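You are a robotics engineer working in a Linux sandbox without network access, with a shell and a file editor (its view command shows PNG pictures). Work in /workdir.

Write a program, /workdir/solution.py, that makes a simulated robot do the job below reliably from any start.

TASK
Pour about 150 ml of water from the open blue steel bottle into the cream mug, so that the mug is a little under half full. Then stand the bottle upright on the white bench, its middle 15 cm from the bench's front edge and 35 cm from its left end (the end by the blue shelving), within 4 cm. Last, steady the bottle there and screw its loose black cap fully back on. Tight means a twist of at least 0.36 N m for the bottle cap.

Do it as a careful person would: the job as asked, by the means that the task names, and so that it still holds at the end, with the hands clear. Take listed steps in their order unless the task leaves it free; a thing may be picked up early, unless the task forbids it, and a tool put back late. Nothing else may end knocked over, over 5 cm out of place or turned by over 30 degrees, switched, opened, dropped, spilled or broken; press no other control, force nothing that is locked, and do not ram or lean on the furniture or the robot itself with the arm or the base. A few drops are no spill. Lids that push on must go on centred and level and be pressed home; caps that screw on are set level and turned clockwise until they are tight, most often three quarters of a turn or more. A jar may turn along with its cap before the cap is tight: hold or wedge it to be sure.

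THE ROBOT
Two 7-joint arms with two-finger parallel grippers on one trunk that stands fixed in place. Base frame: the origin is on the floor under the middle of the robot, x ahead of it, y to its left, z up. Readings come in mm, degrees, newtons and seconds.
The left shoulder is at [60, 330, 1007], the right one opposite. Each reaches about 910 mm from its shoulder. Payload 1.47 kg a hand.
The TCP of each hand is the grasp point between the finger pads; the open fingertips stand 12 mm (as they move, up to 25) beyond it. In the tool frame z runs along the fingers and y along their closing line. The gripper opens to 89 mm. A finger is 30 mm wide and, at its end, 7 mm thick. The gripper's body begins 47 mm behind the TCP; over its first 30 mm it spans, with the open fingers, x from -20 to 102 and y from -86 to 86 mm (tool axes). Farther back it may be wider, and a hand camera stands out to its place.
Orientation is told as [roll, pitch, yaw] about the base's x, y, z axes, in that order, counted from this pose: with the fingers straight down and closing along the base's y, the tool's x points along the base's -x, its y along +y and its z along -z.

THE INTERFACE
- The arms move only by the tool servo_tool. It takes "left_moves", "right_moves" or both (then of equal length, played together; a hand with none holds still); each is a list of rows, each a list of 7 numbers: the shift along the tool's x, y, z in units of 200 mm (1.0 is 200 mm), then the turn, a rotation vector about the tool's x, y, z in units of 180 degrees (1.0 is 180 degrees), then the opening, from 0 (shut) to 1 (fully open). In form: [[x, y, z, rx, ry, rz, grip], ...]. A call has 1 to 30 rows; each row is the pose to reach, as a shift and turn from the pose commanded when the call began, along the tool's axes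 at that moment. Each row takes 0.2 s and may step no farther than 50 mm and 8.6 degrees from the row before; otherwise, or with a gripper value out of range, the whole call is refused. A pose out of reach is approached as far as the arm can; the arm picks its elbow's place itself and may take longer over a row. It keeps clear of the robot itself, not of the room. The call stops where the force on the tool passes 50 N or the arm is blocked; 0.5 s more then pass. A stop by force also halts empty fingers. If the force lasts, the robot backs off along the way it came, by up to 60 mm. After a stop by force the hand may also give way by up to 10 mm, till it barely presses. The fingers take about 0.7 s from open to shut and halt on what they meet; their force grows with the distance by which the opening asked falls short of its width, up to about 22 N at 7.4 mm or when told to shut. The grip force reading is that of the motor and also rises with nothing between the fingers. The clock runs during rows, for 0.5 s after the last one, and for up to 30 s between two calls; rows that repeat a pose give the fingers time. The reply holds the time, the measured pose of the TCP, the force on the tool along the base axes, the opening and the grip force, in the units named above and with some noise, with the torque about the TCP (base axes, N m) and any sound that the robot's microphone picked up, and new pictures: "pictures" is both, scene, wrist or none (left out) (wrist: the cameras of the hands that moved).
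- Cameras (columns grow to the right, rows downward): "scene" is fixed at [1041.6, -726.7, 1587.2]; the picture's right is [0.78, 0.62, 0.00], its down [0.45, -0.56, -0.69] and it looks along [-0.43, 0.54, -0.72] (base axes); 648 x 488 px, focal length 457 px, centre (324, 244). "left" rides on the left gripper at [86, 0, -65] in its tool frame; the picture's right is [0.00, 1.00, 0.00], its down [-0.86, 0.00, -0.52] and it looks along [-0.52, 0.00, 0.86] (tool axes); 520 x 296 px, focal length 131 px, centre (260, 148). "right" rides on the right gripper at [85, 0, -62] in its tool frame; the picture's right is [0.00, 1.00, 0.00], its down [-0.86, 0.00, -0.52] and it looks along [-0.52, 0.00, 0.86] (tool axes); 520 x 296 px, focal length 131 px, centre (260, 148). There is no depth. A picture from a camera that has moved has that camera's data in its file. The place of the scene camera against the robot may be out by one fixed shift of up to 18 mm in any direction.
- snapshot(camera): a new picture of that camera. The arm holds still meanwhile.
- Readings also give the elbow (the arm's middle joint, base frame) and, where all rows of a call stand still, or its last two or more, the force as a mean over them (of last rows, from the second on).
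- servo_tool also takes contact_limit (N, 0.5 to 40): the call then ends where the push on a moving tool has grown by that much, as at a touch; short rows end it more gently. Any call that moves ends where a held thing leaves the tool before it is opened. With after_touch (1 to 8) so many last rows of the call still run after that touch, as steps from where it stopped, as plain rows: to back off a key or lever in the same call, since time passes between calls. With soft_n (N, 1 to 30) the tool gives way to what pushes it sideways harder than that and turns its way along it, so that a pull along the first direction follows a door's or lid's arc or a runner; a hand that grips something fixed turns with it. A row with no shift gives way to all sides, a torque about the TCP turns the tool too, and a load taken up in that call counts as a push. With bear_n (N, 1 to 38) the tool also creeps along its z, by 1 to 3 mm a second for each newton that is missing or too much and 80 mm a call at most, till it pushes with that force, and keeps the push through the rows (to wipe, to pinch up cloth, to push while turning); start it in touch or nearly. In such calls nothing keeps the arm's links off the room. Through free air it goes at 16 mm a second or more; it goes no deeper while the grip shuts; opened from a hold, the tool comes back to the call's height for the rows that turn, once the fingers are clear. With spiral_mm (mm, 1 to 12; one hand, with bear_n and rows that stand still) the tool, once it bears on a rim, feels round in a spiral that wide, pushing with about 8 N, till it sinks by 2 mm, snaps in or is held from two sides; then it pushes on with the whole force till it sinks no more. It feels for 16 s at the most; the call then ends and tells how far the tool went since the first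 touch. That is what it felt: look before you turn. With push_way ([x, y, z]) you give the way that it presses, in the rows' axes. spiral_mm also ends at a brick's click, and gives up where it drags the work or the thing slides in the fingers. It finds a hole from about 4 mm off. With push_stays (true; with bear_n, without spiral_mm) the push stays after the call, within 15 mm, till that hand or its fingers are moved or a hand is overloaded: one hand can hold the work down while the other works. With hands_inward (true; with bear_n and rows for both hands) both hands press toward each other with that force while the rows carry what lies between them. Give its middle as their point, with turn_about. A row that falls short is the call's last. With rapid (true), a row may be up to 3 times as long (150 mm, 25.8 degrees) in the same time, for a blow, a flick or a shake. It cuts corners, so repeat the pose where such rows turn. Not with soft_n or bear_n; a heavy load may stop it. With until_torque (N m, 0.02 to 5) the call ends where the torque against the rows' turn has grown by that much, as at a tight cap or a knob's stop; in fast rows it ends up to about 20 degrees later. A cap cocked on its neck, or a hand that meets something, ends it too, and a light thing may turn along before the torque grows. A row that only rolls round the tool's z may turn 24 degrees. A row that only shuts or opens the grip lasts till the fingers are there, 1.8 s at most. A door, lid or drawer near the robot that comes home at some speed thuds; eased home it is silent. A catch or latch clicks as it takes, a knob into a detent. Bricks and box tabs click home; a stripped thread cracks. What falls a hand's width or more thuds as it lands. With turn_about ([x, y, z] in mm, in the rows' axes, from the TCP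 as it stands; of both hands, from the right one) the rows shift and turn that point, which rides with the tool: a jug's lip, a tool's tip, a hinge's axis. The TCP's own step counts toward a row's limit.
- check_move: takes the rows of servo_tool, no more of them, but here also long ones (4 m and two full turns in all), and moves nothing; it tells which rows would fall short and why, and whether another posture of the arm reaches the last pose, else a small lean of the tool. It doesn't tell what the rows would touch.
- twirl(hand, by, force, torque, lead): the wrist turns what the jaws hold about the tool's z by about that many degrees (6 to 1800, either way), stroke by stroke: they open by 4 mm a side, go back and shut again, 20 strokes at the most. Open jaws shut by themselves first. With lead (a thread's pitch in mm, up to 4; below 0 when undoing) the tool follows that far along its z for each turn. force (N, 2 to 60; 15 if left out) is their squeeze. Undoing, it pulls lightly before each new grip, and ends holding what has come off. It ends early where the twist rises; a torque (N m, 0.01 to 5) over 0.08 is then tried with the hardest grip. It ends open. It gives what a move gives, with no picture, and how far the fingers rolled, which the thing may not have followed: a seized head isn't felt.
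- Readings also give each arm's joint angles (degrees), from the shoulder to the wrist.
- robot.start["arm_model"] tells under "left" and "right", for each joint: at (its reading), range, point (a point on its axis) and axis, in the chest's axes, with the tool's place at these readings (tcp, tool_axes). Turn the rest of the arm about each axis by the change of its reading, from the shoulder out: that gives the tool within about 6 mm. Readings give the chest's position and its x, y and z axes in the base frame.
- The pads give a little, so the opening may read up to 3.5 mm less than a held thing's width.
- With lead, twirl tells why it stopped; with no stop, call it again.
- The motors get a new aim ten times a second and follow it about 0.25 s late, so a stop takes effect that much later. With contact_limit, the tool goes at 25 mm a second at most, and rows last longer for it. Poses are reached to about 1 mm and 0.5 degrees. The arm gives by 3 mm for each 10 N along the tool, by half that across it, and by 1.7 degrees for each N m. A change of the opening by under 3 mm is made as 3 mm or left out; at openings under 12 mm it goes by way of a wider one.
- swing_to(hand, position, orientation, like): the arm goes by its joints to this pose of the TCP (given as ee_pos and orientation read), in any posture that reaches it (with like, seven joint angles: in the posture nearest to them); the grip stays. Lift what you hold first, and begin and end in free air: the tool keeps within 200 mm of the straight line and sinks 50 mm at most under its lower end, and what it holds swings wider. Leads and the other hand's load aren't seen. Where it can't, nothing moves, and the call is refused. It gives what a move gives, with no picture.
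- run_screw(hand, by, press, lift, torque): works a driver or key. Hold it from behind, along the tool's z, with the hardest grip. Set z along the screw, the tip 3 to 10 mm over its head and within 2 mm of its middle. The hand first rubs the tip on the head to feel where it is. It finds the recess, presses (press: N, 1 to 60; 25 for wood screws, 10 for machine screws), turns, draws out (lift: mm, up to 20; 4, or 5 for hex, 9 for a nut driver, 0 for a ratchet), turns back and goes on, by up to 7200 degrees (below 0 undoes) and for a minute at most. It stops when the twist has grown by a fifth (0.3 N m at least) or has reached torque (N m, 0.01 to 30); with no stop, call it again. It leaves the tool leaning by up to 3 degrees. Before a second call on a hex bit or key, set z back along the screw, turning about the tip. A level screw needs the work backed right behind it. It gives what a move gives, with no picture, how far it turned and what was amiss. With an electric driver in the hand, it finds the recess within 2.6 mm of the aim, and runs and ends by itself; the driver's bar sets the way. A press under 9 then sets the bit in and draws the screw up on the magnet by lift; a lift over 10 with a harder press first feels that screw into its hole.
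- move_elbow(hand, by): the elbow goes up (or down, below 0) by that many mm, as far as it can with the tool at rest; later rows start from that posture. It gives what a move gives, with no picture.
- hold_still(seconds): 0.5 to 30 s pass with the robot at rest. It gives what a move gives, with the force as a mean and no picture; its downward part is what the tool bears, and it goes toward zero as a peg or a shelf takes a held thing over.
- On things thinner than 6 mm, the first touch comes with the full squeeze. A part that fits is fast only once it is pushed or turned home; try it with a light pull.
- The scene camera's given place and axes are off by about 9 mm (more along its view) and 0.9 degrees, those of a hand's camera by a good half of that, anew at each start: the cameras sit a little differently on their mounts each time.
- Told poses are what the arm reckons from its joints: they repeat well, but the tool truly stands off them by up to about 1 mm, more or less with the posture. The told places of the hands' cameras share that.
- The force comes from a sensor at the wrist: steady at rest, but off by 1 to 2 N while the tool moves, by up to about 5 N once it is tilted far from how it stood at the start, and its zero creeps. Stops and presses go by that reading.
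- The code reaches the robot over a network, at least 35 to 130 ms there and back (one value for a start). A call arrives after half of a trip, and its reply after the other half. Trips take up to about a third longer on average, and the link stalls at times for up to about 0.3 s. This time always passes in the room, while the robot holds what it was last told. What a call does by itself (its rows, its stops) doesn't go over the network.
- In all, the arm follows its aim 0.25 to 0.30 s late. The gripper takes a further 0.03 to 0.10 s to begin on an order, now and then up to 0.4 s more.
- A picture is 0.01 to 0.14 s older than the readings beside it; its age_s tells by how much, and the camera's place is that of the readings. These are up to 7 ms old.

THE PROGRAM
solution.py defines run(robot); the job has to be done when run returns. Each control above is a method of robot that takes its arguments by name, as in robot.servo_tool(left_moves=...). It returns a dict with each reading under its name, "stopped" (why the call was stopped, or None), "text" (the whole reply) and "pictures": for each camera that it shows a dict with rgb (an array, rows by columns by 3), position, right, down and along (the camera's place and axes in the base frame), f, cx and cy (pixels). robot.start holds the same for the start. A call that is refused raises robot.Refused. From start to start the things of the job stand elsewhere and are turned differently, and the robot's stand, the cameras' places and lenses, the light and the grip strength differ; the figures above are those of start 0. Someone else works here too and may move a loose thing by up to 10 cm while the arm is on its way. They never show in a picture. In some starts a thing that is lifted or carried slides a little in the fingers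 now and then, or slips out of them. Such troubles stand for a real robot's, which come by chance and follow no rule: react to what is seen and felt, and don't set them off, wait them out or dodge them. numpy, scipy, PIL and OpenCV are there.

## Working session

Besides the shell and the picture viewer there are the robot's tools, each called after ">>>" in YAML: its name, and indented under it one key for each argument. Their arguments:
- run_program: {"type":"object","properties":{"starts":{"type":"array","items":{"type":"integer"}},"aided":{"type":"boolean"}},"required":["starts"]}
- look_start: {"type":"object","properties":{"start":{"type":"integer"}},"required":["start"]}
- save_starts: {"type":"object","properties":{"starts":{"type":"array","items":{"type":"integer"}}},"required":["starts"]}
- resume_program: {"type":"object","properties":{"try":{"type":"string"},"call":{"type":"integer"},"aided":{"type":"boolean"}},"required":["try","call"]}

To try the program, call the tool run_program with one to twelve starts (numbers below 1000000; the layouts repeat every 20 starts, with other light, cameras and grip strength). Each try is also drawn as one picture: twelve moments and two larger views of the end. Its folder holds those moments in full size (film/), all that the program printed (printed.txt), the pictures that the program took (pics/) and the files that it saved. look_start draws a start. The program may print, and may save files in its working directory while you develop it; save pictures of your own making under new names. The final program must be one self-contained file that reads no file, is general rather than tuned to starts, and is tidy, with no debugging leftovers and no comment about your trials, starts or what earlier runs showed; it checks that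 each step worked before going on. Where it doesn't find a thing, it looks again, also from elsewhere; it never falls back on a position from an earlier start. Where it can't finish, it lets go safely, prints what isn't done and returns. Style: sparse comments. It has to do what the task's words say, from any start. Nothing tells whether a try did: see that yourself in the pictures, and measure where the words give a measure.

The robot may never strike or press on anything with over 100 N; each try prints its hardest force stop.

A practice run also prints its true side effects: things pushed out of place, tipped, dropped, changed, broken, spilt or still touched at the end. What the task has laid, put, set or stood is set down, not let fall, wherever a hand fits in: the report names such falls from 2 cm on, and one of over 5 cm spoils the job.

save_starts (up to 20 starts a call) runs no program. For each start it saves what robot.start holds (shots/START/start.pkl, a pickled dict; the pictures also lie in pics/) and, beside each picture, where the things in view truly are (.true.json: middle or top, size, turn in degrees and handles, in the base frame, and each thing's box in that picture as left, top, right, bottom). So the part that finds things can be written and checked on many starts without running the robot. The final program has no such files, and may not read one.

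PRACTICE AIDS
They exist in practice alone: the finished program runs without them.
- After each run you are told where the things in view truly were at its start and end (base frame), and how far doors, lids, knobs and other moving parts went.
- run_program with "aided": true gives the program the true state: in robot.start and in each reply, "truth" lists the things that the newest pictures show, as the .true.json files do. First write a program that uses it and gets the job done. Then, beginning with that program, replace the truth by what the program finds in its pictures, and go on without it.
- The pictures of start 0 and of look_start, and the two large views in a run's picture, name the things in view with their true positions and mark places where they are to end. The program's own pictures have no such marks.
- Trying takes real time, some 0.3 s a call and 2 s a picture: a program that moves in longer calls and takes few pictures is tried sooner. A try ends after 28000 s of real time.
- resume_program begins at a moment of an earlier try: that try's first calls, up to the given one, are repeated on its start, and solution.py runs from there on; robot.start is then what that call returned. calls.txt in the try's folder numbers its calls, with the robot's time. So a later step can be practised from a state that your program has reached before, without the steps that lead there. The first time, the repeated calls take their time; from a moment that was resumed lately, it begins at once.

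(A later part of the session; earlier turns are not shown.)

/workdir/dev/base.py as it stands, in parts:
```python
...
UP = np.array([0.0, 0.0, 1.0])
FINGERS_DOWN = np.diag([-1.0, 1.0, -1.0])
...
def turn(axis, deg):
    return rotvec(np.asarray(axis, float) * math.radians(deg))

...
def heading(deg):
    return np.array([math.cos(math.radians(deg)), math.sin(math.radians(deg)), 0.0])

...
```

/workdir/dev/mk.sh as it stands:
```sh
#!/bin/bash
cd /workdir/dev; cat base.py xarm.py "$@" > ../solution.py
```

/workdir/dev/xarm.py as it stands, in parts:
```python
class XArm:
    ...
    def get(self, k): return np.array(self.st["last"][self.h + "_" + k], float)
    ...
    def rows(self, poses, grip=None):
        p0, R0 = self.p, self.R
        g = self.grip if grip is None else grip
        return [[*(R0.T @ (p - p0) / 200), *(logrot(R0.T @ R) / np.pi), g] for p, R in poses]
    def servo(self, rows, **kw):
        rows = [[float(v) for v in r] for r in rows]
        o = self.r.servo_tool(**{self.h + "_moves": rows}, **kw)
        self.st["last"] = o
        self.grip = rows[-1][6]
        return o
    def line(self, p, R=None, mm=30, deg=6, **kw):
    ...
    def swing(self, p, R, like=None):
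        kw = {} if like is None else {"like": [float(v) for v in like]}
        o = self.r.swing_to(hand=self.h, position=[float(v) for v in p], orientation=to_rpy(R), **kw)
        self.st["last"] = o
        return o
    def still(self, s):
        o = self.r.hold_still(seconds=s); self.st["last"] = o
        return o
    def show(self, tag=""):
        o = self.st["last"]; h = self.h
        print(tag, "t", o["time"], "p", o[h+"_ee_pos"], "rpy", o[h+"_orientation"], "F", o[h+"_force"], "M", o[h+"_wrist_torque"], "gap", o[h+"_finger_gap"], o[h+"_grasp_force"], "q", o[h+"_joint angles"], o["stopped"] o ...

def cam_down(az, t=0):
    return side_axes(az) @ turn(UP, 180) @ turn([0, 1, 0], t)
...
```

```bash
cd /workdir/runs/003_start0; ls . pics; grep -v "^\[{" printed.txt | cut -c1-420 | head -90; head -20 calls.txt | cut -c1-200
```

```text
.:
calls.txt
film
film.png
pics
printed.txt
solution.py

pics:
000_left.json
000_left.png
000_right.json
000_right.png
000_scene.json
000_scene.png
027_scene.json
027_scene.png
028_left.json
028_left.png
030_right.json
030_right.png
030_scene.json
030_scene.png
032_right.json
032_right.png
032_scene.json
032_scene.png
054_scene.json
054_scene.png
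055_left.json
055_left.png
056_right.json
056_right.png
idle t 1.6 p [356.4, -161.8, 1192.3] rpy [0.0, 0.0, 0.0] F [0.0, 0.1, 0.0] M [-0.02, 0.0, 0.0] gap 88.8 0.1 q [66.0, -24.4, -24.9, 100.2, -10.3, 102.0, -139.1] 
idle t 3.1 p [356.4, -161.9, 1192.3] rpy [0.0, 0.0, 0.0] F [0.0, -0.1, 0.0] M [0.01, 0.0, 0.0] gap 88.8 0.1 q [66.0, -24.4, -24.9, 100.2, -10.3, 102.0, -139.1] 
idle t 4.7 p [356.4, -161.9, 1192.3] rpy [0.0, 0.0, 0.0] F [0.1, -0.1, 0.0] M [0.01, 0.01, 0.0] gap 88.8 0.1 q [66.0, -24.4, -24.9, 100.2, -10.3, 102.0, -139.1] 
time: 4.7
left_ee_pos: [359.0, 158.2, 1118.0]
left_orientation: [0.0, 0.0, 0.0]
left_force: [0.2, 0.0, 0.2]
left_mean force: [0.02, 0.02, 0.02]
left_wrist_torque: [0.0, 0.03, 0.0]
left_finger_gap: 88.8
left_grasp_force: 0.1
left_joint angles: [49.7, -26.0, -14.7, 116.1, -6.4, 89.1, -143.4]
left_elbow: [17.1, 401.9, 1293.0]
right_ee_pos: [356.4, -161.9, 1192.3]
right_orientation: [0.0, 0.0, 0.0]
right_force: [0.1, -0.1, 0.0]
right_mean force: [0.0, 0.0, -0.03]
right_wrist_torque: [0.01, 0.01, 0.0]
right_finger_gap: 88.8
right_grasp_force: 0.1
right_joint angles: [66.0, -24.4, -24.9, 100.2, -10.3, 102.0, -139.1]
right_elbow: [49.0, -409.9, 1293.0]
chest position: [0.1, -0.1, 1006.8]
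chest axes: [[1.0, 0.0, 0.0], [0.0, 1.0, 0.0], [0.0, 0.0, 1.0]]
{'stopped': None, 'time': 4.7, 'left_ee_pos': [359.0, 158.2, 1118.0], 'left_orientation': [0.0, 0.0, 0.0], 'left_force': [0.2, 0.0, 0.2], 'left_mean force': [0.02, 0.02, 0.02], 'left_wrist_torque': [0.0, 0.03, 0.0], 'left_finger_gap': 88.8, 'left_grasp_force': 0.1, 'left_joint angles': [49.7, -26.0, -14.7, 116.1, -6.4, 89.1, -143.4], 'left_elbow': [17.1, 401.9, 1293.0], 'right_ee_pos': [356.4, -161.9, 1192.3], 'right
[ 68.75027976 -20.31489271 -49.25472296 141.68863943 133.68033017
  39.79709197  21.55112858]
swing t 9.0 p [533.0, -86.1, 1077.8] rpy [-141.5, -89.9, -168.4] F [-2.8, -2.7, 2.1] M [-0.24, 0.21, -0.06] gap 88.8 0.1 q [65.3, -19.1, -46.3, 142.0, 133.5, 41.3, 22.7] 
time: 9.0
left_ee_pos: [359.1, 158.2, 1118.0]
left_orientation: [0.0, 0.0, 0.0]
left_force: [0.1, 0.3, -0.2]
left_wrist_torque: [-0.04, 0.01, 0.0]
left_finger_gap: 88.8
left_grasp_force: 0.1
left_joint angles: [49.7, -26.0, -14.7, 116.1, -6.4, 89.1, -143.4]
left_elbow: [17.1, 401.9, 1293.0]
right_ee_pos: [533.0, -86.1, 1077.8]
right_orientation: [-141.5, -89.9, -168.4]
right_force: [-2.8, -2.7, 2.1]
right_wrist_torque: [-0.24, 0.21, -0.06]
right_finger_gap: 88.8
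right_grasp_force: 0.1
right_joint angles: [65.3, -19.1, -46.3, 142.0, 133.5, 41.3, 22.7]
right_elbow: [69.0, -401.8, 1296.1]
chest position: [0.1, -0.1, 1006.8]
chest axes: [[1.0, 0.0, 0.0], [0.0, 1.0, 0.0], [0.0, 0.0, 1.0]]
still t 10.6 p [532.9, -86.3, 1078.5] rpy [-142.4, -89.8, -167.6] F [-2.9, -2.9, 1.9] M [-0.23, 0.2, -0.06] gap 88.8 0.0 q [65.3, -19.1, -46.3, 142.0, 133.4, 41.2, 22.8] 
roll30 t 13.6 p [533.6, -85.8, 1077.6] rpy [89.7, -59.9, -39.6] F [-2.9, -2.8, 2.2] M [-0.26, 0.22, -0.07] gap 88.8 0.0 q [69.6, -20.5, -50.0, 141.5, 133.3, 39.5, 51.7] 
roll60 t 16.5 p [533.3, -85.6, 1077.7] rpy [90.2, -30.0, -40.4] F [-2.8, -2.8, 2.1] M [-0.25, 0.21, -0.06] gap 88.8 0.1 q [76.1, -23.5, -55.6, 141.2, 134.7, 37.1, 77.5] 
roll90 t 19.5 p [533.1, -86.3, 1077.6] rpy [89.8, -0.1, -39.9] F [-2.7, -2.7, 1.9] M [-0.23, 0.19, -0.06] gap 88.8 0.0 q [83.7, -28.9, -61.9, 140.0, 134.6, 32.4, 102.9] 
roll120 t 22.4 p [532.6, -85.9, 1078.3] rpy [90.1, 30.1, -39.8] F [-2.8, -2.9, 2.2] M [-0.26, 0.22, -0.05] gap 88.8 0.0 q [90.5, -35.8, -67.0, 138.8, 137.0, 27.6, 125.1] 
roll90 t 25.4 p [533.4, -85.8, 1078.1] rpy [90.1, 0.3, -39.9] F [-2.9, -2.9, 1.9] M [-0.22, 0.19, -0.07] gap 88.8 0.0 q [83.7, -28.6, -62.0, 140.1, 134.7, 33.0, 103.3] 
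roll60 t 28.5 p [533.3, -85.9, 1078.2] rpy [89.9, -30.2, -40.0] F [-2.8, -2.8, 2.0] M [-0.24, 0.2, -0.06] gap 88.8 0.1 q [75.5, -23.3, -55.0, 141.0, 134.1, 36.9, 78.2] 
roll30 t 31.4 p [532.8, -86.0, 1077.9] rpy [89.6, -60.0, -39.7] F [-2.9, -2.7, 2.0] M [-0.23, 0.19, -0.08] gap 88.8 0.0 q [68.5, -20.4, -48.9, 141.7, 133.6, 39.5, 51.7] 
roll0 t 34.4 p [532.9, -85.8, 1078.7] rpy [-104.7, -90.0, 154.8] F [-2.9, -2.8, 2.0] M [-0.23, 0.2, -0.07] gap 88.8 0.1 q [64.0, -18.8, -45.0, 142.0, 133.5, 41.3, 23.2] 
low t 36.4 p [533.9, -86.7, 907.0] rpy [-118.1, -90.0, 168.1] F [-3.2, -2.6, 1.4] M [-0.18, 0.16, -0.12] gap 88.8 0.1 q [61.9, 20.9, -48.3, 147.9, 146.7, 83.8, 22.5] 
pre t 37.2 p [532.6, -85.5, 888.1] rpy [-105.9, -90.0, 156.0] F [-2.6, -2.8, 1.9] M [-0.22, 0.19, -0.04] gap 88.8 0.1 q [60.0, 25.4, -45.7, 147.5, 148.8, 87.5, 22.4] 
at t 41.4 p [592.2, -16.3, 878.5] rpy [-128.4, -90.0, 178.1] F [-2.8, -2.8, 2.0] M [-0.23, 0.2, -0.05] gap 88.8 0.0 q [59.7, 35.2, -38.6, 131.5, 158.2, 79.9, 26.6] 
grip t 43.1 p [592.2, -16.6, 878.6] rpy [-156.1, -89.9, -154.2] F [-3.8, -1.5, 2.1] M [-0.16, 0.24, -0.03] gap 74.9 21.1 q [59.6, 35.2, -38.5, 131.5, 158.2, 80.1, 26.6] 
lift t 45.4 p [590.6, -17.8, 998.6] rpy [-118.8, -89.8, 168.9] F [-2.6, -2.6, -2.7] M [-0.22, 0.19, -0.05] gap 74.9 21.6 q [65.4, 13.6, -44.9, 132.0, 147.3, 61.4, 27.8] 
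weigh t 46.9 p [590.4, -17.4, 997.7] rpy [-117.7, -89.8, 167.8] F [-2.7, -2.7, -3.0] M [-0.2, 0.17, -0.06] gap 74.9 22.2 q [65.4, 13.8, -44.8, 132.0, 147.4, 61.6, 27.8] 
weigh t 48.5 p [590.4, -17.4, 997.7] rpy [-117.6, -89.8, 167.8] F [-2.8, -2.7, -3.1] M [-0.2, 0.16, -0.06] gap 74.9 22.0 q [65.4, 13.8, -44.8, 132.0, 147.4, 61.6, 27.8] 
weigh t 50.1 p [590.4, -17.4, 997.7] rpy [-117.6, -89.8, 167.8] F [-2.7, -2.7, -3.0] M [-0.2, 0.17, -0.06] gap 74.4 22.0 q [65.4, 13.8, -44.8, 132.0, 147.4, 61.6, 27.8] 
weigh t 51.7 p [590.4, -17.4, 997.7] rpy [-117.5, -89.8, 167.6] F [-2.8, -2.6, -3.0] M [-0.2, 0.17, -0.07] gap 74.4 22.2 q [65.4, 13.8, -44.8, 132.0, 147.4, 61.6, 27.8] 
weigh t 53.2 p [590.4, -17.4, 997.7] rpy [-117.6, -89.8, 167.7] F [-2.6, -2.5, -3.0] M [-0.21, 0.17, -0.07] gap 74.4 21.9 q [65.4, 13.8, -44.8, 132.0, 147.4, 61.6, 27.8] 
weigh t 54.8 p [590.4, -17.4, 997.7] rpy [-117.6, -89.8, 167.7] F [-2.7, -2.6, -3.0] M [-0.2, 0.17, -0.07] gap 74.4 22.2 q [65.4, 13.8, -44.8, 132.0, 147.4, 61.6, 27.8] 
weigh t 60.4 p [590.4, -17.4, 997.7] rpy [-117.6, -89.8, 167.8] F [-2.8, -2.6, -2.9] M [-0.21, 0.18, -0.08] gap 74.4 21.9 q [65.4, 13.8, -44.8, 132.0, 147.4, 61.6, 27.8] 
weigh t 66.0 p [590.4, -17.4, 997.7] rpy [-117.5, -89.8, 167.7] F [-2.7, -2.8, -3.0] M [-0.2, 0.17, -0.06] gap 74.4 22.1 q [65.4, 13.8, -44.8, 132.0, 147.4, 61.6, 27.8] 
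weigh t 71.5 p [590.4, -17.4, 997.7] rpy [-117.5, -89.8, 167.6] F [-2.7, -2.7, -3.0] M [-0.21, 0.18, -0.06] gap 74.4 21.9 q [65.4, 13.8, -44.8, 132.0, 147.4, 61.6, 27.8] 
weigh t 77.1 p [590.4, -17.4, 997.7] rpy [-117.6, -89.8, 167.7] F [-2.7, -2.8, -2.9] M [-0.21, 0.18, -0.05] gap 74.4 21.5 q [65.4, 13.8, -44.8, 132.0, 147.4, 61.6, 27.8] 
weigh t 82.7 p [590.4, -17.4, 997.7] rpy [-117.6, -89.8, 167.8] F [-2.9, -2.8, -3.0] M [-0.21, 0.17, -0.07] gap 74.4 22.2 q [65.4, 13.8, -44.8, 132.0, 147.4, 61.5, 27.8] 
weigh t 88.3 p [590.4, -17.4, 997.7] rpy [-117.5, -89.8, 167.6] F [-2.8, -2.8, -2.9] M [-0.22, 0.18, -0.05] gap 74.4 22.1 q [65.4, 13.8, -44.8, 132.0, 147.4, 61.6, 27.8] 
1 1.6 s hold_still
2 3.1 s hold_still
3 4.7 s hold_still
4 9.0 s swing_to
5 10.6 s hold_still
6 12.0 s servo_tool
7 13.6 s hold_still
8 14.9 s servo_tool
9 16.5 s hold_still
10 17.9 s servo_tool
11 19.5 s hold_still
12 20.9 s servo_tool
13 22.4 s hold_still
14 23.8 s servo_tool
15 25.4 s hold_still
16 26.9 s servo_tool
17 28.5 s hold_still
18 29.9 s servo_tool
19 31.4 s hold_still
20 32.8 s servo_tool
```

View /workdir/runs/003_start0/film.png

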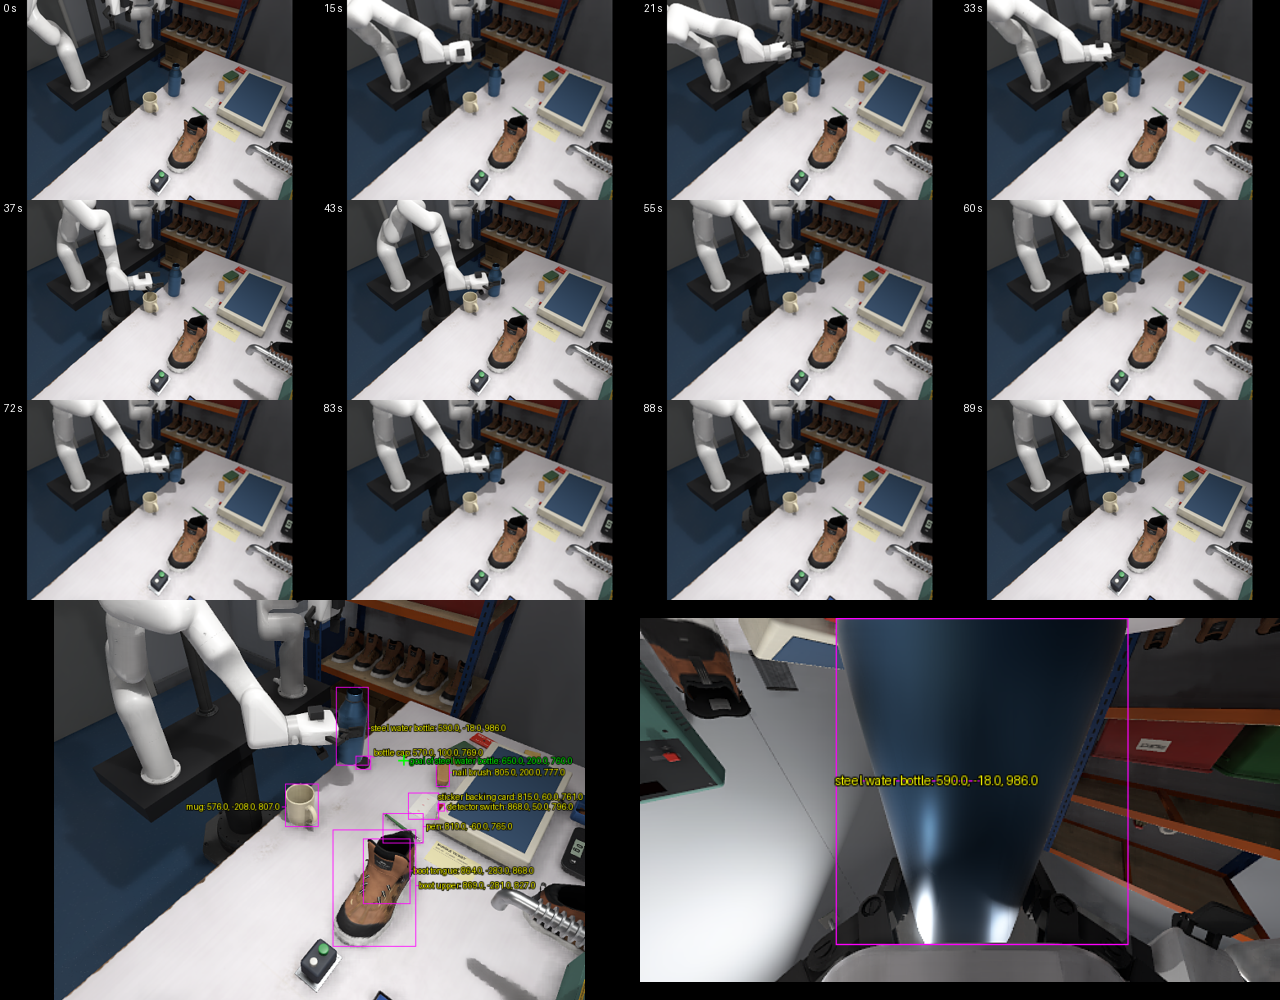

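```bash
cd /workdir/runs/003_start0/pics; python3 -c "
from PIL import Image
a=Image.open('055_left.png').resize((1040,592),Image.LANCZOS);b=Image.open('030_right.png').resize((1040,592),Image.LANCZOS)
c=Image.open('054_scene.png').crop((200,60,420,260)).resize((651,592),Image.LANCZOS);d=Image.open('027_scene.png').crop((200,40,420,240)).resize((651,592),Image.LANCZOS)
M=Image.new('RGB',(1691,1184));M.paste(a,(0,0));M.paste(b,(0,592));M.paste(c,(1040,0));M.paste(d,(1040,592));M.save('/tmp/a.png')"
```

```text
(no output)
```

View /tmp/a.png

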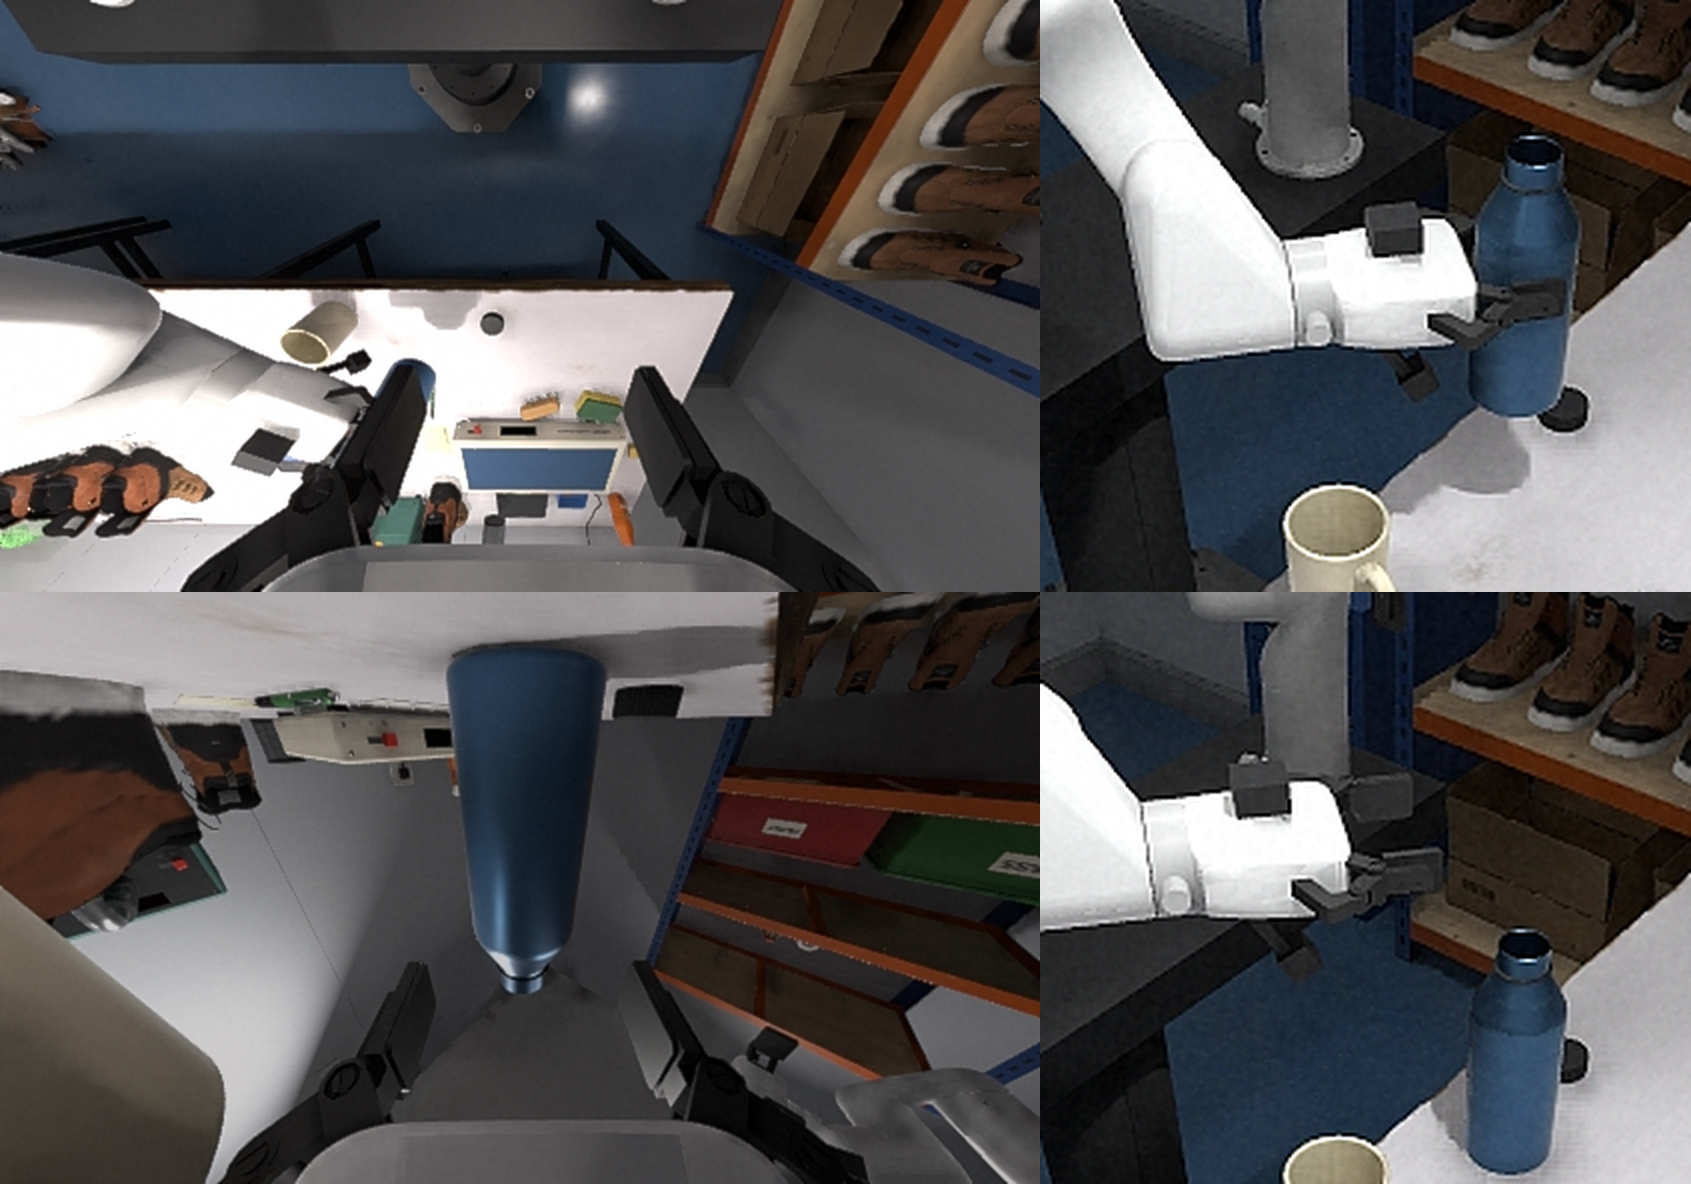

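```bash
cd /workdir/dev && sed -n 28,44p ../runs/003_start0/calls.txt; cat > e2.py <<'EOF'
def run(robot):
    st = {"last": robot.start}
    A = XArm(robot, "right", st); L = XArm(robot, "left", st); A.grip = 0
    az = 50; R0 = cam_down(az); d = heading(az - 90); M = np.array([576, -208, 855.0])
    def pose(th):
        s, c = math.sin(math.radians(th)), math.cos(math.radians(th))
        a = s * d + c * UP; n = c * d - s * UP
        h = max(30, 213 * c + 19 * s + 15 - 95, 130 + 95 * c - 19 * s - 95 - 10)
        back = 15 + max(0, 45 - th) * 1.6
        return M - back * d + h * UP - 95 * a - 19 * n, R0 @ turn(UP, th)
    def W(s=1.0):
        o = A.still(s); return o["right_mean force"], o["right_wrist_torque"], o["time"]
    print("up", W(2))
    L.swing([560, 0, 1130], turn(UP, -50) @ turn([0,1,0], -15) @ FINGERS_DOWN); L.show("look")
    p, R = pose(0)
    A.line([p[0], p[1], A.p[2]], R); A.line(p, R); A.show("pre")
    w0 = W(2); print("w0", w0)
    A.servo(A.rows([pose(t) for t in range(3, 46, 3)])); A.show("45")
    robot.snapshot(camera="scene"); robot.snapshot(camera="left")
    th = 45; w1 = W(2); print(th, w1)
    while th < 110:
        th += 3 if th < 66 else 1.5
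        o = A.servo(A.rows([pose(th)]*1))
        ws = [W(0.5) for _ in range(3)]
        print(th, [w[0][2] for w in ws], ws[-1], A.get("orientation"), o.get("sound"))
        if ws[-1][0][2] - w1[0][2] > 0.1:
            o = robot.snapshot(camera="scene"); robot.snapshot(camera="left")
        if ws[-1][0][2] - w1[0][2] > 1.35: break
    print(o["text"]); print(o.get("truth")[:2])
    for i in range(4): print(W(2))
    A.servo(A.rows([pose(t) for t in np.linspace(th, 0, 30)])); A.show("back")
    print("w", W(2))
    robot.snapshot(camera="scene"); o = robot.snapshot(camera="left"); print(o.get("truth")[:3])
EOF
./mk.sh e2.py
```

```text
28 45.4 s servo_tool
29 46.9 s hold_still
30 48.5 s hold_still
31 50.1 s hold_still
32 51.7 s hold_still
33 53.2 s hold_still
34 54.8 s hold_still
35 60.4 s hold_still
36 66.0 s hold_still
37 71.5 s hold_still
38 77.1 s hold_still
39 82.7 s hold_still
40 88.3 s hold_still
41 88.4 s snapshot
42 88.5 s snapshot
43 88.5 s snapshot
```

>>> resume_program:
  try: "003_start0"
  call: 29
  aided: true

```text
start 0: the program ran to its end; ended at 237 s after 165 calls; force stops 0; side effects: bottle is still touched; picture: runs/004_start0/film.png
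truly, at the start (base frame, mm): steel water bottle middle [591.0, -17.0, 866.0], turned 102.0 degrees; mug middle [576.0, -208.0, 807.0], turned -16.0 degrees; white bench front top [635.0, -20.0, 760.0], turned -90.0 degrees; bottle cap middle [570.0, 100.0, 769.0], turned -90.0 degrees
truly, at the end (base frame, mm): steel water bottle middle [494.0, -140.0, 881.0], turned 102.0 degrees; mug middle [576.0, -208.0, 807.0], turned -16.0 degrees; white bench front top [635.0, -20.0, 760.0], turned -90.0 degrees; bottle cap middle [570.0, 100.0, 769.0], turned -90.0 degrees; pen middle [810.0, -60.0, 765.0], turned -10.0 degrees; boot tongue middle [864.0, -283.0, 868.0], turned to -0.0 degrees (shut 0.0, open 75.0); sticker backing card middle [815.0, 60.0, 761.0], turned -90.0 degrees; boot upper middle [869.0, -281.0, 827.0], turned -86.0 degrees; detector switch middle [868.0, 50.0, 796.0], slid to 0.0 (shut 0.0, open 16.0)
truly, parts that move: boot tongue turns from 0 (shut) to 75 (open) degrees: -0 at the start, -0 to -0 on the way, -0 at the end; detector switch slides from 0 (shut) to 16 (open) mm: 0 at the start, 0 to 0 on the way, 0 at the end
 0.43], [-0.23, 0.16, -0.06], 197.5) [ 90.1  13.4 -40. ] None
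105.0 [0.42, 0.43, 0.46] ([-3.21, -3.03, 0.46], [-0.25, 0.16, -0.08], 201.5) [ 89.9  15.  -40.1] None
106.5 [0.62, 0.63, 0.64] ([-3.19, -2.96, 0.64], [-0.27, 0.18, -0.11], 205.5) [ 90.2  16.4 -39.5] None
108.0 [0.43, 0.42, 0.41] ([-2.93, -2.96, 0.41], [-0.23, 0.15, -0.04], 209.6) [ 90.   17.9 -40. ] None
109.5 [0.62, 0.62, 0.6] ([-2.97, -2.76, 0.6], [-0.25, 0.16, -0.09], 213.6) [ 89.9  19.8 -40.1] None
111.0 [0.4, 0.39, 0.39] ([-2.86, -2.7, 0.39], [-0.22, 0.14, -0.08], 217.6) [ 90.1  20.7 -40. ] None
time: 214.4
left_ee_pos: [560.1, -0.1, 1130.0]
left_orientation: [-0.2, -15.0, -50.0]
left_force: [-0.1, 0.1, 0.0]
left_wrist_torque: [0.01, -0.03, 0.0]
left_finger_gap: 88.8
left_grasp_force: 0.1
left_joint angles: [84.7, 35.1, -82.2, 74.7, 44.9, 86.7, 140.2]
left_elbow: [128.2, 161.0, 1243.0]
right_ee_pos: [501.5, -146.0, 936.4]
right_orientation: [90.1, 20.7, -40.0]
right_force: [-2.8, -2.7, 0.4]
right_wrist_torque: [-0.22, 0.14, -0.08]
right_finger_gap: 74.4
right_grasp_force: 20.8
right_joint angles: [43.7, 3.4, -41.5, 155.6, 130.7, 77.1, 128.6]
right_elbow: [125.1, -315.9, 1296.9]
right joints allow a turn about the tool's z of: [40.0, -300.0]
chest position: [0.1, -0.1, 1006.8]
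chest axes: [[1.0, 0.0, 0.0], [0.0, 1.0, 0.0], [0.0, 0.0, 1.0]]
[{'name': 'steel water bottle', 'centre': [492.0, -139.0, 941.0], 'size': [76.0, 76.0, 213.0], 'yaw': 25.0, 'tilt': 111, 'foot_top_z': [853.0, 1028.0]}, {'name': 'mug', 'centre': [576.0, -208.0, 807.0], 'size': [116.0, 78.0, 95.0], 'yaw': -16.0, 'tilt': 0, 'foot_top_z': [760.0, 855.0], 'handles': [[628.0, -223.0, 815.0]]}]
([-2.85, -2.7, 0.43], [-0.23, 0.15, -0.08], 220.2)
([-2.8, -2.7, 0.44], [-0.23, 0.15, -0.07], 222.7)
([-2.79, -2.69, 0.42], [-0.23, 0.15, -0.06], 225.3)
([-2.81, -2.73, 0.39], [-0.23, 0.15, -0.09], 227.9)
back t 234.5 p [495.1, -139.7, 893.1] rpy [47.2, -89.6, 2.8] F [-3.0, -3.1, 0.4] M [-0.21, 0.17, -0.05] gap 74.4 20.9 q [58.0, 19.0, -53.2, 156.3, 138.1, 91.1, 19.5] 
w ([-2.94, -2.92, 0.48], [-0.21, 0.17, -0.05], 237.1)
[{'name': 'steel water bottle', 'centre': [494.0, -140.0, 881.0], 'size': [76.0, 76.0, 213.0], 'yaw': 102.0, 'tilt': 1, 'foot_top_z': [774.0, 988.0]}, {'name': 'mug', 'centre': [576.0, -208.0, 807.0], 'size': [116.0, 78.0, 95.0], 'yaw': -16.0, 'tilt': 0, 'foot_top_z': [760.0, 855.0], 'handles': [[628.0, -223.0, 815.0]]}, {'name': 'white bench front', 'top': [635.0, -20.0, 760.0], 'size': [1100.0, 230.0], 'yaw': -90.0}]
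```

```bash
cd /workdir/runs/004_start0; head -44 printed.txt | cut -c1-200; ls pics | grep png | tr '\n' ' '
```

```text
up ([-2.73, -2.65, -2.99], [-0.19, 0.16, -0.08], 49.5)
look t 55.8 p [560.0, -0.0, 1130.1] rpy [-0.2, -15.0, -49.9] F [-0.4, 0.5, 0.1] M [-0.06, -0.06, 0.0] gap 88.8 0.0 q [84.7, 35.1, -82.3, 74.8, 45.0, 86.7, 140.2] 
pre t 59.3 p [494.0, -139.7, 892.9] rpy [110.1, -89.8, -60.1] F [-2.9, -2.7, -2.9] M [-0.21, 0.18, -0.07] gap 74.4 22.1 q [59.0, 19.9, -54.0, 156.5, 138.6, 92.4, 19.7] 
w0 ([-2.96, -2.81, -2.92], [-0.21, 0.17, -0.09], 61.9)
45 t 65.7 p [503.3, -145.0, 887.3] rpy [90.0, -45.3, -40.2] F [-3.9, -0.7, 1.5] M [-0.38, -0.05, -0.01] gap 74.4 22.2 q [51.5, 20.7, -48.0, 154.6, 137.5, 92.4, 63.5] 
45 ([-4.1, -0.7, 1.59], [-0.4, -0.04, -0.01], 68.4)
48 [-3.08, -3.08, -3.05] ([-2.72, -3.0, -3.05], [-0.32, 0.01, -0.03], 72.6) [ 90.  -41.9 -39.8] None
51 [-2.89, -2.87, -2.86] ([-2.8, -2.77, -2.86], [-0.34, 0.03, -0.06], 76.6) [ 89.8 -39.  -40.2] None
54 [-2.81, -2.84, -2.85] ([-2.58, -3.02, -2.85], [-0.36, 0.03, -0.02], 80.7) [ 90.1 -35.9 -39.6] None
57 [-2.78, -2.77, -2.78] ([-2.77, -2.98, -2.78], [-0.37, 0.03, -0.02], 84.7) [ 90.1 -33.  -40.4] None
60 [-2.84, -2.86, -2.87] ([-2.8, -3.09, -2.87], [-0.34, 0.0, -0.03], 88.7) [ 89.8 -30.  -39.7] None
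63 [-2.94, -2.95, -2.93] ([-2.82, -2.94, -2.93], [-0.36, 0.02, -0.05], 92.9) [ 90.2 -27.  -40.2] None
66 [-2.84, -2.85, -2.86] ([-2.7, -2.86, -2.86], [-0.36, 0.01, -0.04], 96.9) [ 89.7 -24.2 -40. ] None
67.5 [-3.01, -3.0, -3.0] ([-2.71, -2.81, -3.0], [-0.34, 0.01, -0.05], 100.9) [ 90.2 -22.3 -40. ] None
69.0 [-2.92, -2.9, -2.88] ([-2.75, -2.93, -2.88], [-0.35, 0.01, -0.03], 105.0) [ 90.  -21.1 -39.9] None
70.5 [-2.96, -2.93, -2.92] ([-2.88, -2.83, -2.92], [-0.34, 0.01, -0.06], 109.0) [ 89.9 -19.3 -39.9] None
72.0 [-2.88, -2.87, -2.88] ([-2.79, -2.91, -2.88], [-0.35, 0.02, -0.05], 113.0) [ 90.2 -18.2 -40. ] None
73.5 [-2.81, -2.82, -2.84] ([-2.75, -2.84, -2.84], [-0.36, 0.04, -0.04], 117.0) [ 90.1 -16.5 -40.4] None
75.0 [-2.67, -2.69, -2.68] ([-2.67, -3.04, -2.68], [-0.37, 0.05, -0.02], 121.0) [ 90.  -15.  -39.9] None
76.5 [-2.97, -3.03, -3.04] ([-2.63, -3.0, -3.04], [-0.31, 0.01, -0.01], 125.0) [ 89.6 -13.4 -39.8] None
78.0 [-2.79, -2.79, -2.78] ([-2.68, -2.82, -2.78], [-0.35, 0.05, -0.05], 129.1) [ 90.1 -11.8 -39.9] None
79.5 [-2.71, -2.71, -2.72] ([-2.96, -2.91, -2.72], [-0.34, 0.06, -0.06], 133.2) [ 90.2 -10.6 -40.2] None
81.0 [-2.91, -2.88, -2.9] ([-3.07, -2.93, -2.9], [-0.33, 0.04, -0.07], 137.2) [ 90.   -9.1 -40.1] None
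82.5 [-2.9, -2.8, -2.79] ([-2.75, -2.86, -2.79], [-0.34, 0.06, -0.05], 141.2) [ 90.   -7.5 -39.9] None
84.0 [-2.91, -2.85, -2.8] ([-2.86, -2.82, -2.8], [-0.29, 0.05, -0.06], 145.2) [ 89.8  -5.9 -39.9] None
85.5 [-2.57, -2.49, -2.43] ([-2.91, -2.73, -2.43], [-0.29, 0.07, -0.1], 149.2) [ 90.1  -4.6 -39.9] None
87.0 [-2.14, -2.02, -1.95] ([-2.77, -2.97, -1.95], [-0.3, 0.09, -0.03], 153.3) [ 90.   -3.1 -40.4] None
88.5 [-1.97, -1.86, -1.79] ([-2.97, -2.96, -1.79], [-0.27, 0.08, -0.07], 157.3) [ 89.8  -1.5 -39.5] None
90.0 [-1.61, -1.5, -1.44] ([-2.71, -2.92, -1.44], [-0.26, 0.1, -0.02], 161.3) [ 90.2   0.  -40.4] None
91.5 [-1.18, -1.07, -1.0] ([-2.68, -2.88, -1.0], [-0.27, 0.13, -0.04], 165.3) [ 90.    1.7 -39.9] None
93.0 [-0.71, -0.6, -0.57] ([-2.76, -3.06, -0.57], [-0.27, 0.15, -0.04], 169.4) [ 90.    2.9 -39.9] None
94.5 [-0.81, -0.73, -0.68] ([-2.92, -3.06, -0.68], [-0.2, 0.11, -0.04], 173.4) [ 89.8   4.4 -39.9] None
96.0 [-0.19, -0.1, -0.04] ([-2.9, -3.01, -0.04], [-0.25, 0.17, -0.05], 177.4) [ 90.2   6.4 -40.4] None
97.5 [-0.07, -0.01, 0.05] ([-3.14, -2.98, 0.05], [-0.24, 0.16, -0.07], 181.4) [ 89.9   7.4 -39.6] None
99.0 [0.02, 0.05, 0.05] ([-3.0, -3.02, 0.05], [-0.22, 0.15, -0.07], 185.5) [ 90.2   8.9 -40.1] None
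100.5 [0.18, 0.21, 0.26] ([-2.95, -2.98, 0.26], [-0.23, 0.15, -0.06], 189.5) [ 90.   10.4 -40.1] None
102.0 [0.34, 0.36, 0.38] ([-3.1, -3.0, 0.38], [-0.24, 0.16, -0.07], 193.5) [ 89.9  12.2 -40.1] None
103.5 [0.4, 0.42, 0.43] ([-3.03, -3.0, 0.43], [-0.23, 0.16, -0.06], 197.5) [ 90.1  13.4 -40. ] None
105.0 [0.42, 0.43, 0.46] ([-3.21, -3.03, 0.46], [-0.25, 0.16, -0.08], 201.5) [ 89.9  15.  -40.1] None
106.5 [0.62, 0.63, 0.64] ([-3.19, -2.96, 0.64], [-0.27, 0.18, -0.11], 205.5) [ 90.2  16.4 -39.5] None
108.0 [0.43, 0.42, 0.41] ([-2.93, -2.96, 0.41], [-0.23, 0.15, -0.04], 209.6) [ 90.   17.9 -40. ] None
109.5 [0.62, 0.62, 0.6] ([-2.97, -2.76, 0.6], [-0.25, 0.16, -0.09], 213.6) [ 89.9  19.8 -40.1] None
111.0 [0.4, 0.39, 0.39] ([-2.86, -2.7, 0.39], [-0.22, 0.14, -0.08], 217.6) [ 90.1  20.7 -40. ] None
time: 214.4
046_scene.png 047_left.png 224_scene.png 225_left.png 
```

View /workdir/runs/004_start0/film.png

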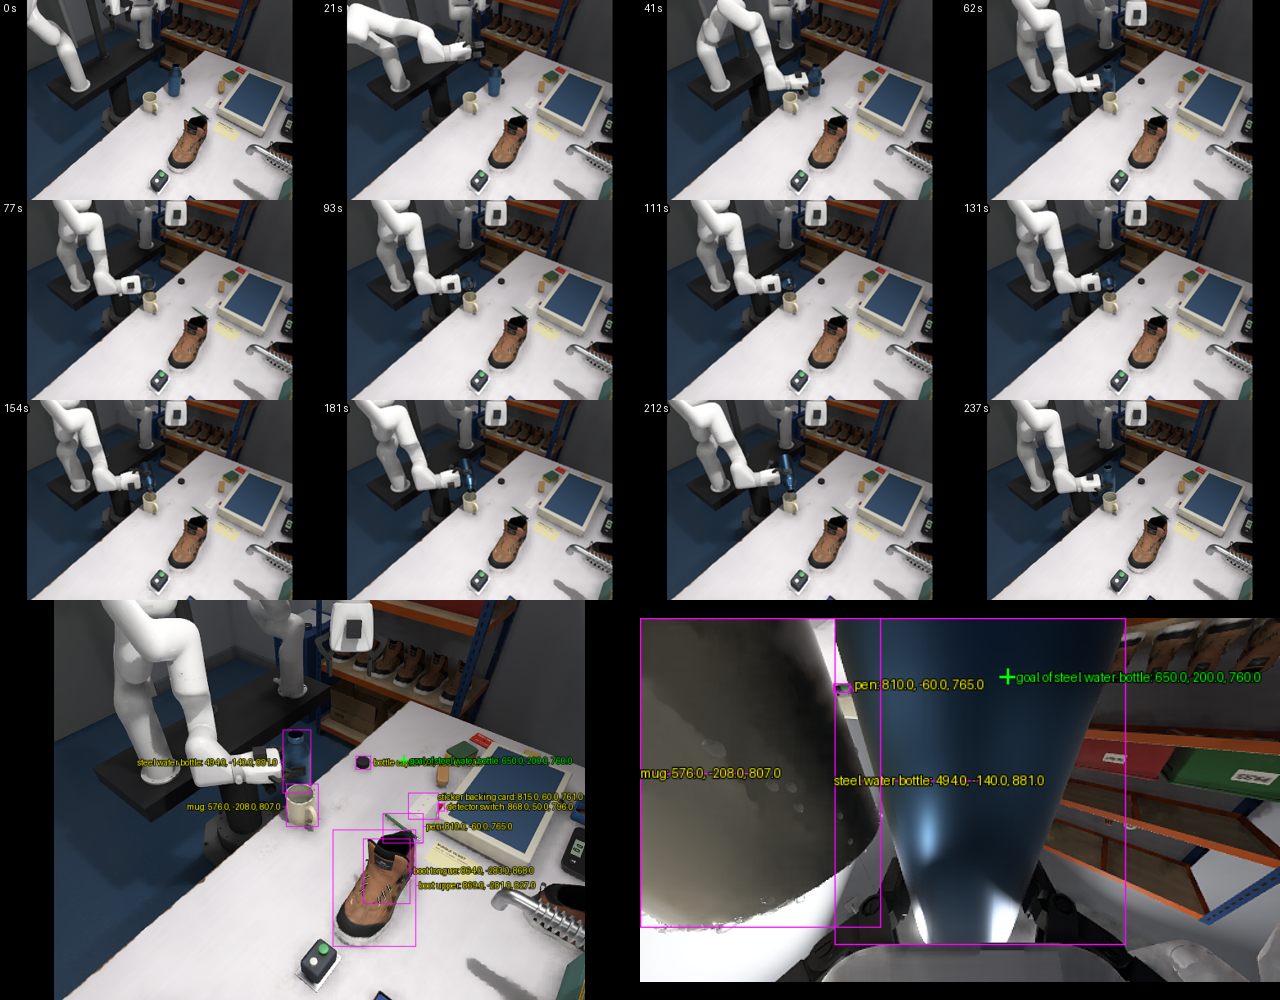

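```bash
cd /workdir/runs/004_start0/pics; python3 -c "
from PIL import Image
c=Image.open('046_scene.png').crop((200,130,400,290)).resize((600,480),Image.LANCZOS);d=Image.open('224_scene.png').crop((240,190,360,286)).resize((600,480),Image.LANCZOS)
a=Image.open('047_left.png').crop((150,40,350,200)).resize((600,480),Image.LANCZOS);b=Image.open('225_left.png').crop((150,40,350,200)).resize((600,480),Image.LANCZOS)
M=Image.new('RGB',(1200,960));M.paste(c,(0,0));M.paste(d,(600,0));M.paste(a,(0,480));M.paste(b,(600,480));M.save('/tmp/a.png')"
cd /workdir/dev; cat > e3.py <<'EOF'
def run(robot):
    st = {"last": robot.start}
    A = XArm(robot, "right", st); A.grip = 0
    def W(s=0.5):
        o = A.still(s); return o["right_mean force"]
    def test(name, f, n=16):
        t0 = st["last"]["time"]
        w = np.array([f(i) for i in range(n)])
        print(name, "mean", w.mean(0).round(3), "sd", w.std(0).round(3), "even/odd", w[::2, 2].mean().round(3), w[1::2, 2].mean().round(3), "dt", round((st["last"]["time"] - t0) / n, 2), w[:, 2].tolist())
    def mv(row, k=1):
        def f(i):
            A.servo([[v * (1 if i % 2 else -1) for v in row] + [0]] * k)
            return W() if k == 1 else st["last"]["right_mean force"]
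        return f
    test("still", lambda i: W())
    test("zero rows", lambda i: A.servo([[0]*7]*3)["right_mean force"])
    test("x0.4", mv([0.002,0,0,0,0,0]))
    test("x2", mv([0.01,0,0,0,0,0]))
    test("x10", mv([0.05,0,0,0,0,0]))
    test("y2", mv([0,0.01,0,0,0,0]))
    test("rz0.3", mv([0,0,0,0,0,0.3/180]))
    test("rz2", mv([0,0,0,0,0,2/180]))
    test("rz2 k4", mv([0,0,0,0,0,2/180], 4))
    test("rz2 k6", mv([0,0,0,0,0,2/180], 6))
    test("still30", lambda i: W(30), 10)
    test("x2", mv([0.01,0,0,0,0,0]))
EOF
./mk.sh e3.py
```

```text
(no output)
```

>>> resume_program:
  try: "003_start0"
  call: 29

```text
start 0: the program ran to its end; ended at 650 s after 298 calls; force stops 0; side effects: bottle is still touched; picture: runs/005_start0/film.png
truly, at the start (base frame, mm): steel water bottle middle [591.0, -17.0, 866.0], turned 102.0 degrees; mug middle [576.0, -208.0, 807.0], turned -16.0 degrees; white bench front top [635.0, -20.0, 760.0], turned -90.0 degrees; bottle cap middle [570.0, 100.0, 769.0], turned -90.0 degrees
truly, at the end (base frame, mm): steel water bottle middle [590.0, -18.0, 985.0], turned 102.0 degrees; mug middle [576.0, -208.0, 807.0], turned -16.0 degrees; white bench front top [635.0, -20.0, 760.0], turned -90.0 degrees; bottle cap middle [570.0, 100.0, 769.0], turned -90.0 degrees; pen middle [810.0, -60.0, 765.0], turned -10.0 degrees; sticker backing card middle [815.0, 60.0, 761.0], turned -90.0 degrees; detector switch middle [868.0, 50.0, 796.0], slid to 0.0 (shut 0.0, open 16.0); nail brush middle [805.0, 200.0, 777.0], turned -66.0 degrees; boot tongue middle [864.0, -283.0, 868.0], turned to -0.0 degrees (shut 0.0, open 75.0); boot upper middle [869.0, -281.0, 827.0], turned -86.0 degrees
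truly, parts that move: detector switch slides from 0 (shut) to 16 (open) mm: 0 at the start, 0 to 0 on the way, 0 at the end; boot tongue turns from 0 (shut) to 75 (open) degrees: -0 at the start, -0 to -0 on the way, -0 at the end
still mean [-2.755 -2.676 -3.006] sd [0.021 0.027 0.013] even/odd -3.008 -3.005 dt 1.07 [-2.99, -2.99, -3.01, -2.99, -3.0, -3.02, -3.03, -3.03, -3.01, -3.0, -3.0, -2.99, -3.0, -3.01, -3.02, -3.01]
zero rows mean [-2.719 -2.749 -2.987] sd [0.025 0.034 0.031] even/odd -2.989 -2.985 dt 1.19 [-3.02, -3.02, -3.01, -3.02, -3.02, -3.01, -3.0, -2.97, -2.97, -2.95, -2.93, -2.93, -2.96, -2.97, -3.0, -3.01]
x0.4 mean [-2.76  -2.726 -3.002] sd [0.021 0.034 0.049] even/odd -3.002 -3.002 dt 1.87 [-3.0, -3.01, -3.02, -3.04, -3.04, -3.04, -3.05, -3.07, -3.05, -3.04, -2.99, -2.97, -2.96, -2.94, -2.91, -2.91]
x2 mean [-2.814 -2.913 -2.883] sd [0.077 0.082 0.131] even/odd -2.945 -2.821 dt 1.87 [-2.77, -2.82, -2.95, -2.74, -2.72, -2.78, -3.06, -2.83, -3.13, -2.93, -2.96, -2.96, -3.07, -2.85, -2.9, -2.66]
x10 mean [-2.823 -2.906 -2.917] sd [0.101 0.09  0.097] even/odd -2.986 -2.848 dt 1.91 [-2.99, -2.85, -2.83, -2.91, -3.03, -2.77, -2.91, -2.77, -3.05, -2.86, -3.09, -2.81, -3.02, -2.87, -2.97, -2.94]
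y2 mean [-2.938 -2.999 -2.956] sd [0.099 0.103 0.12 ] even/odd -2.968 -2.945 dt 1.88 [-2.89, -2.98, -3.11, -2.95, -3.07, -3.13, -3.14, -3.02, -2.95, -2.87, -2.88, -2.73, -2.97, -2.98, -2.73, -2.9]
rz0.3 mean [-2.871 -3.161 -2.866] sd [0.055 0.025 0.022] even/odd -2.871 -2.86 dt 1.87 [-2.9, -2.87, -2.91, -2.85, -2.86, -2.87, -2.88, -2.85, -2.84, -2.83, -2.84, -2.88, -2.89, -2.88, -2.85, -2.85]
rz2 mean [-2.859 -2.899 -2.848] sd [0.091 0.123 0.091] even/odd -2.821 -2.875 dt 1.87 [-2.72, -2.83, -2.91, -2.95, -2.78, -2.79, -2.81, -2.85, -2.81, -2.94, -2.71, -2.7, -2.89, -2.99, -2.94, -2.95]
rz2 k4 mean [-2.832 -2.891 -2.839] sd [0.064 0.077 0.114] even/odd -2.832 -2.846 dt 1.39 [-2.68, -2.89, -2.89, -2.93, -3.11, -3.01, -2.87, -2.8, -2.8, -2.72, -2.9, -2.83, -2.74, -2.76, -2.67, -2.83]
rz2 k6 mean [-2.871 -2.859 -2.869] sd [0.081 0.084 0.105] even/odd -2.881 -2.856 dt 1.79 [-2.78, -2.88, -2.93, -2.95, -3.02, -2.79, -3.05, -2.77, -2.86, -2.75, -2.69, -3.06, -2.86, -2.8, -2.86, -2.85]
still30 mean [-2.82  -2.868 -2.621] sd [0.035 0.056 0.098] even/odd -2.636 -2.606 dt 30.58 [-2.81, -2.77, -2.72, -2.57, -2.54, -2.56, -2.56, -2.58, -2.55, -2.55]
x2 mean [-2.798 -3.01  -2.519] sd [0.127 0.063 0.077] even/odd -2.522 -2.516 dt 1.87 [-2.58, -2.59, -2.49, -2.52, -2.51, -2.65, -2.43, -2.35, -2.44, -2.56, -2.54, -2.42, -2.57, -2.51, -2.62, -2.53]
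```

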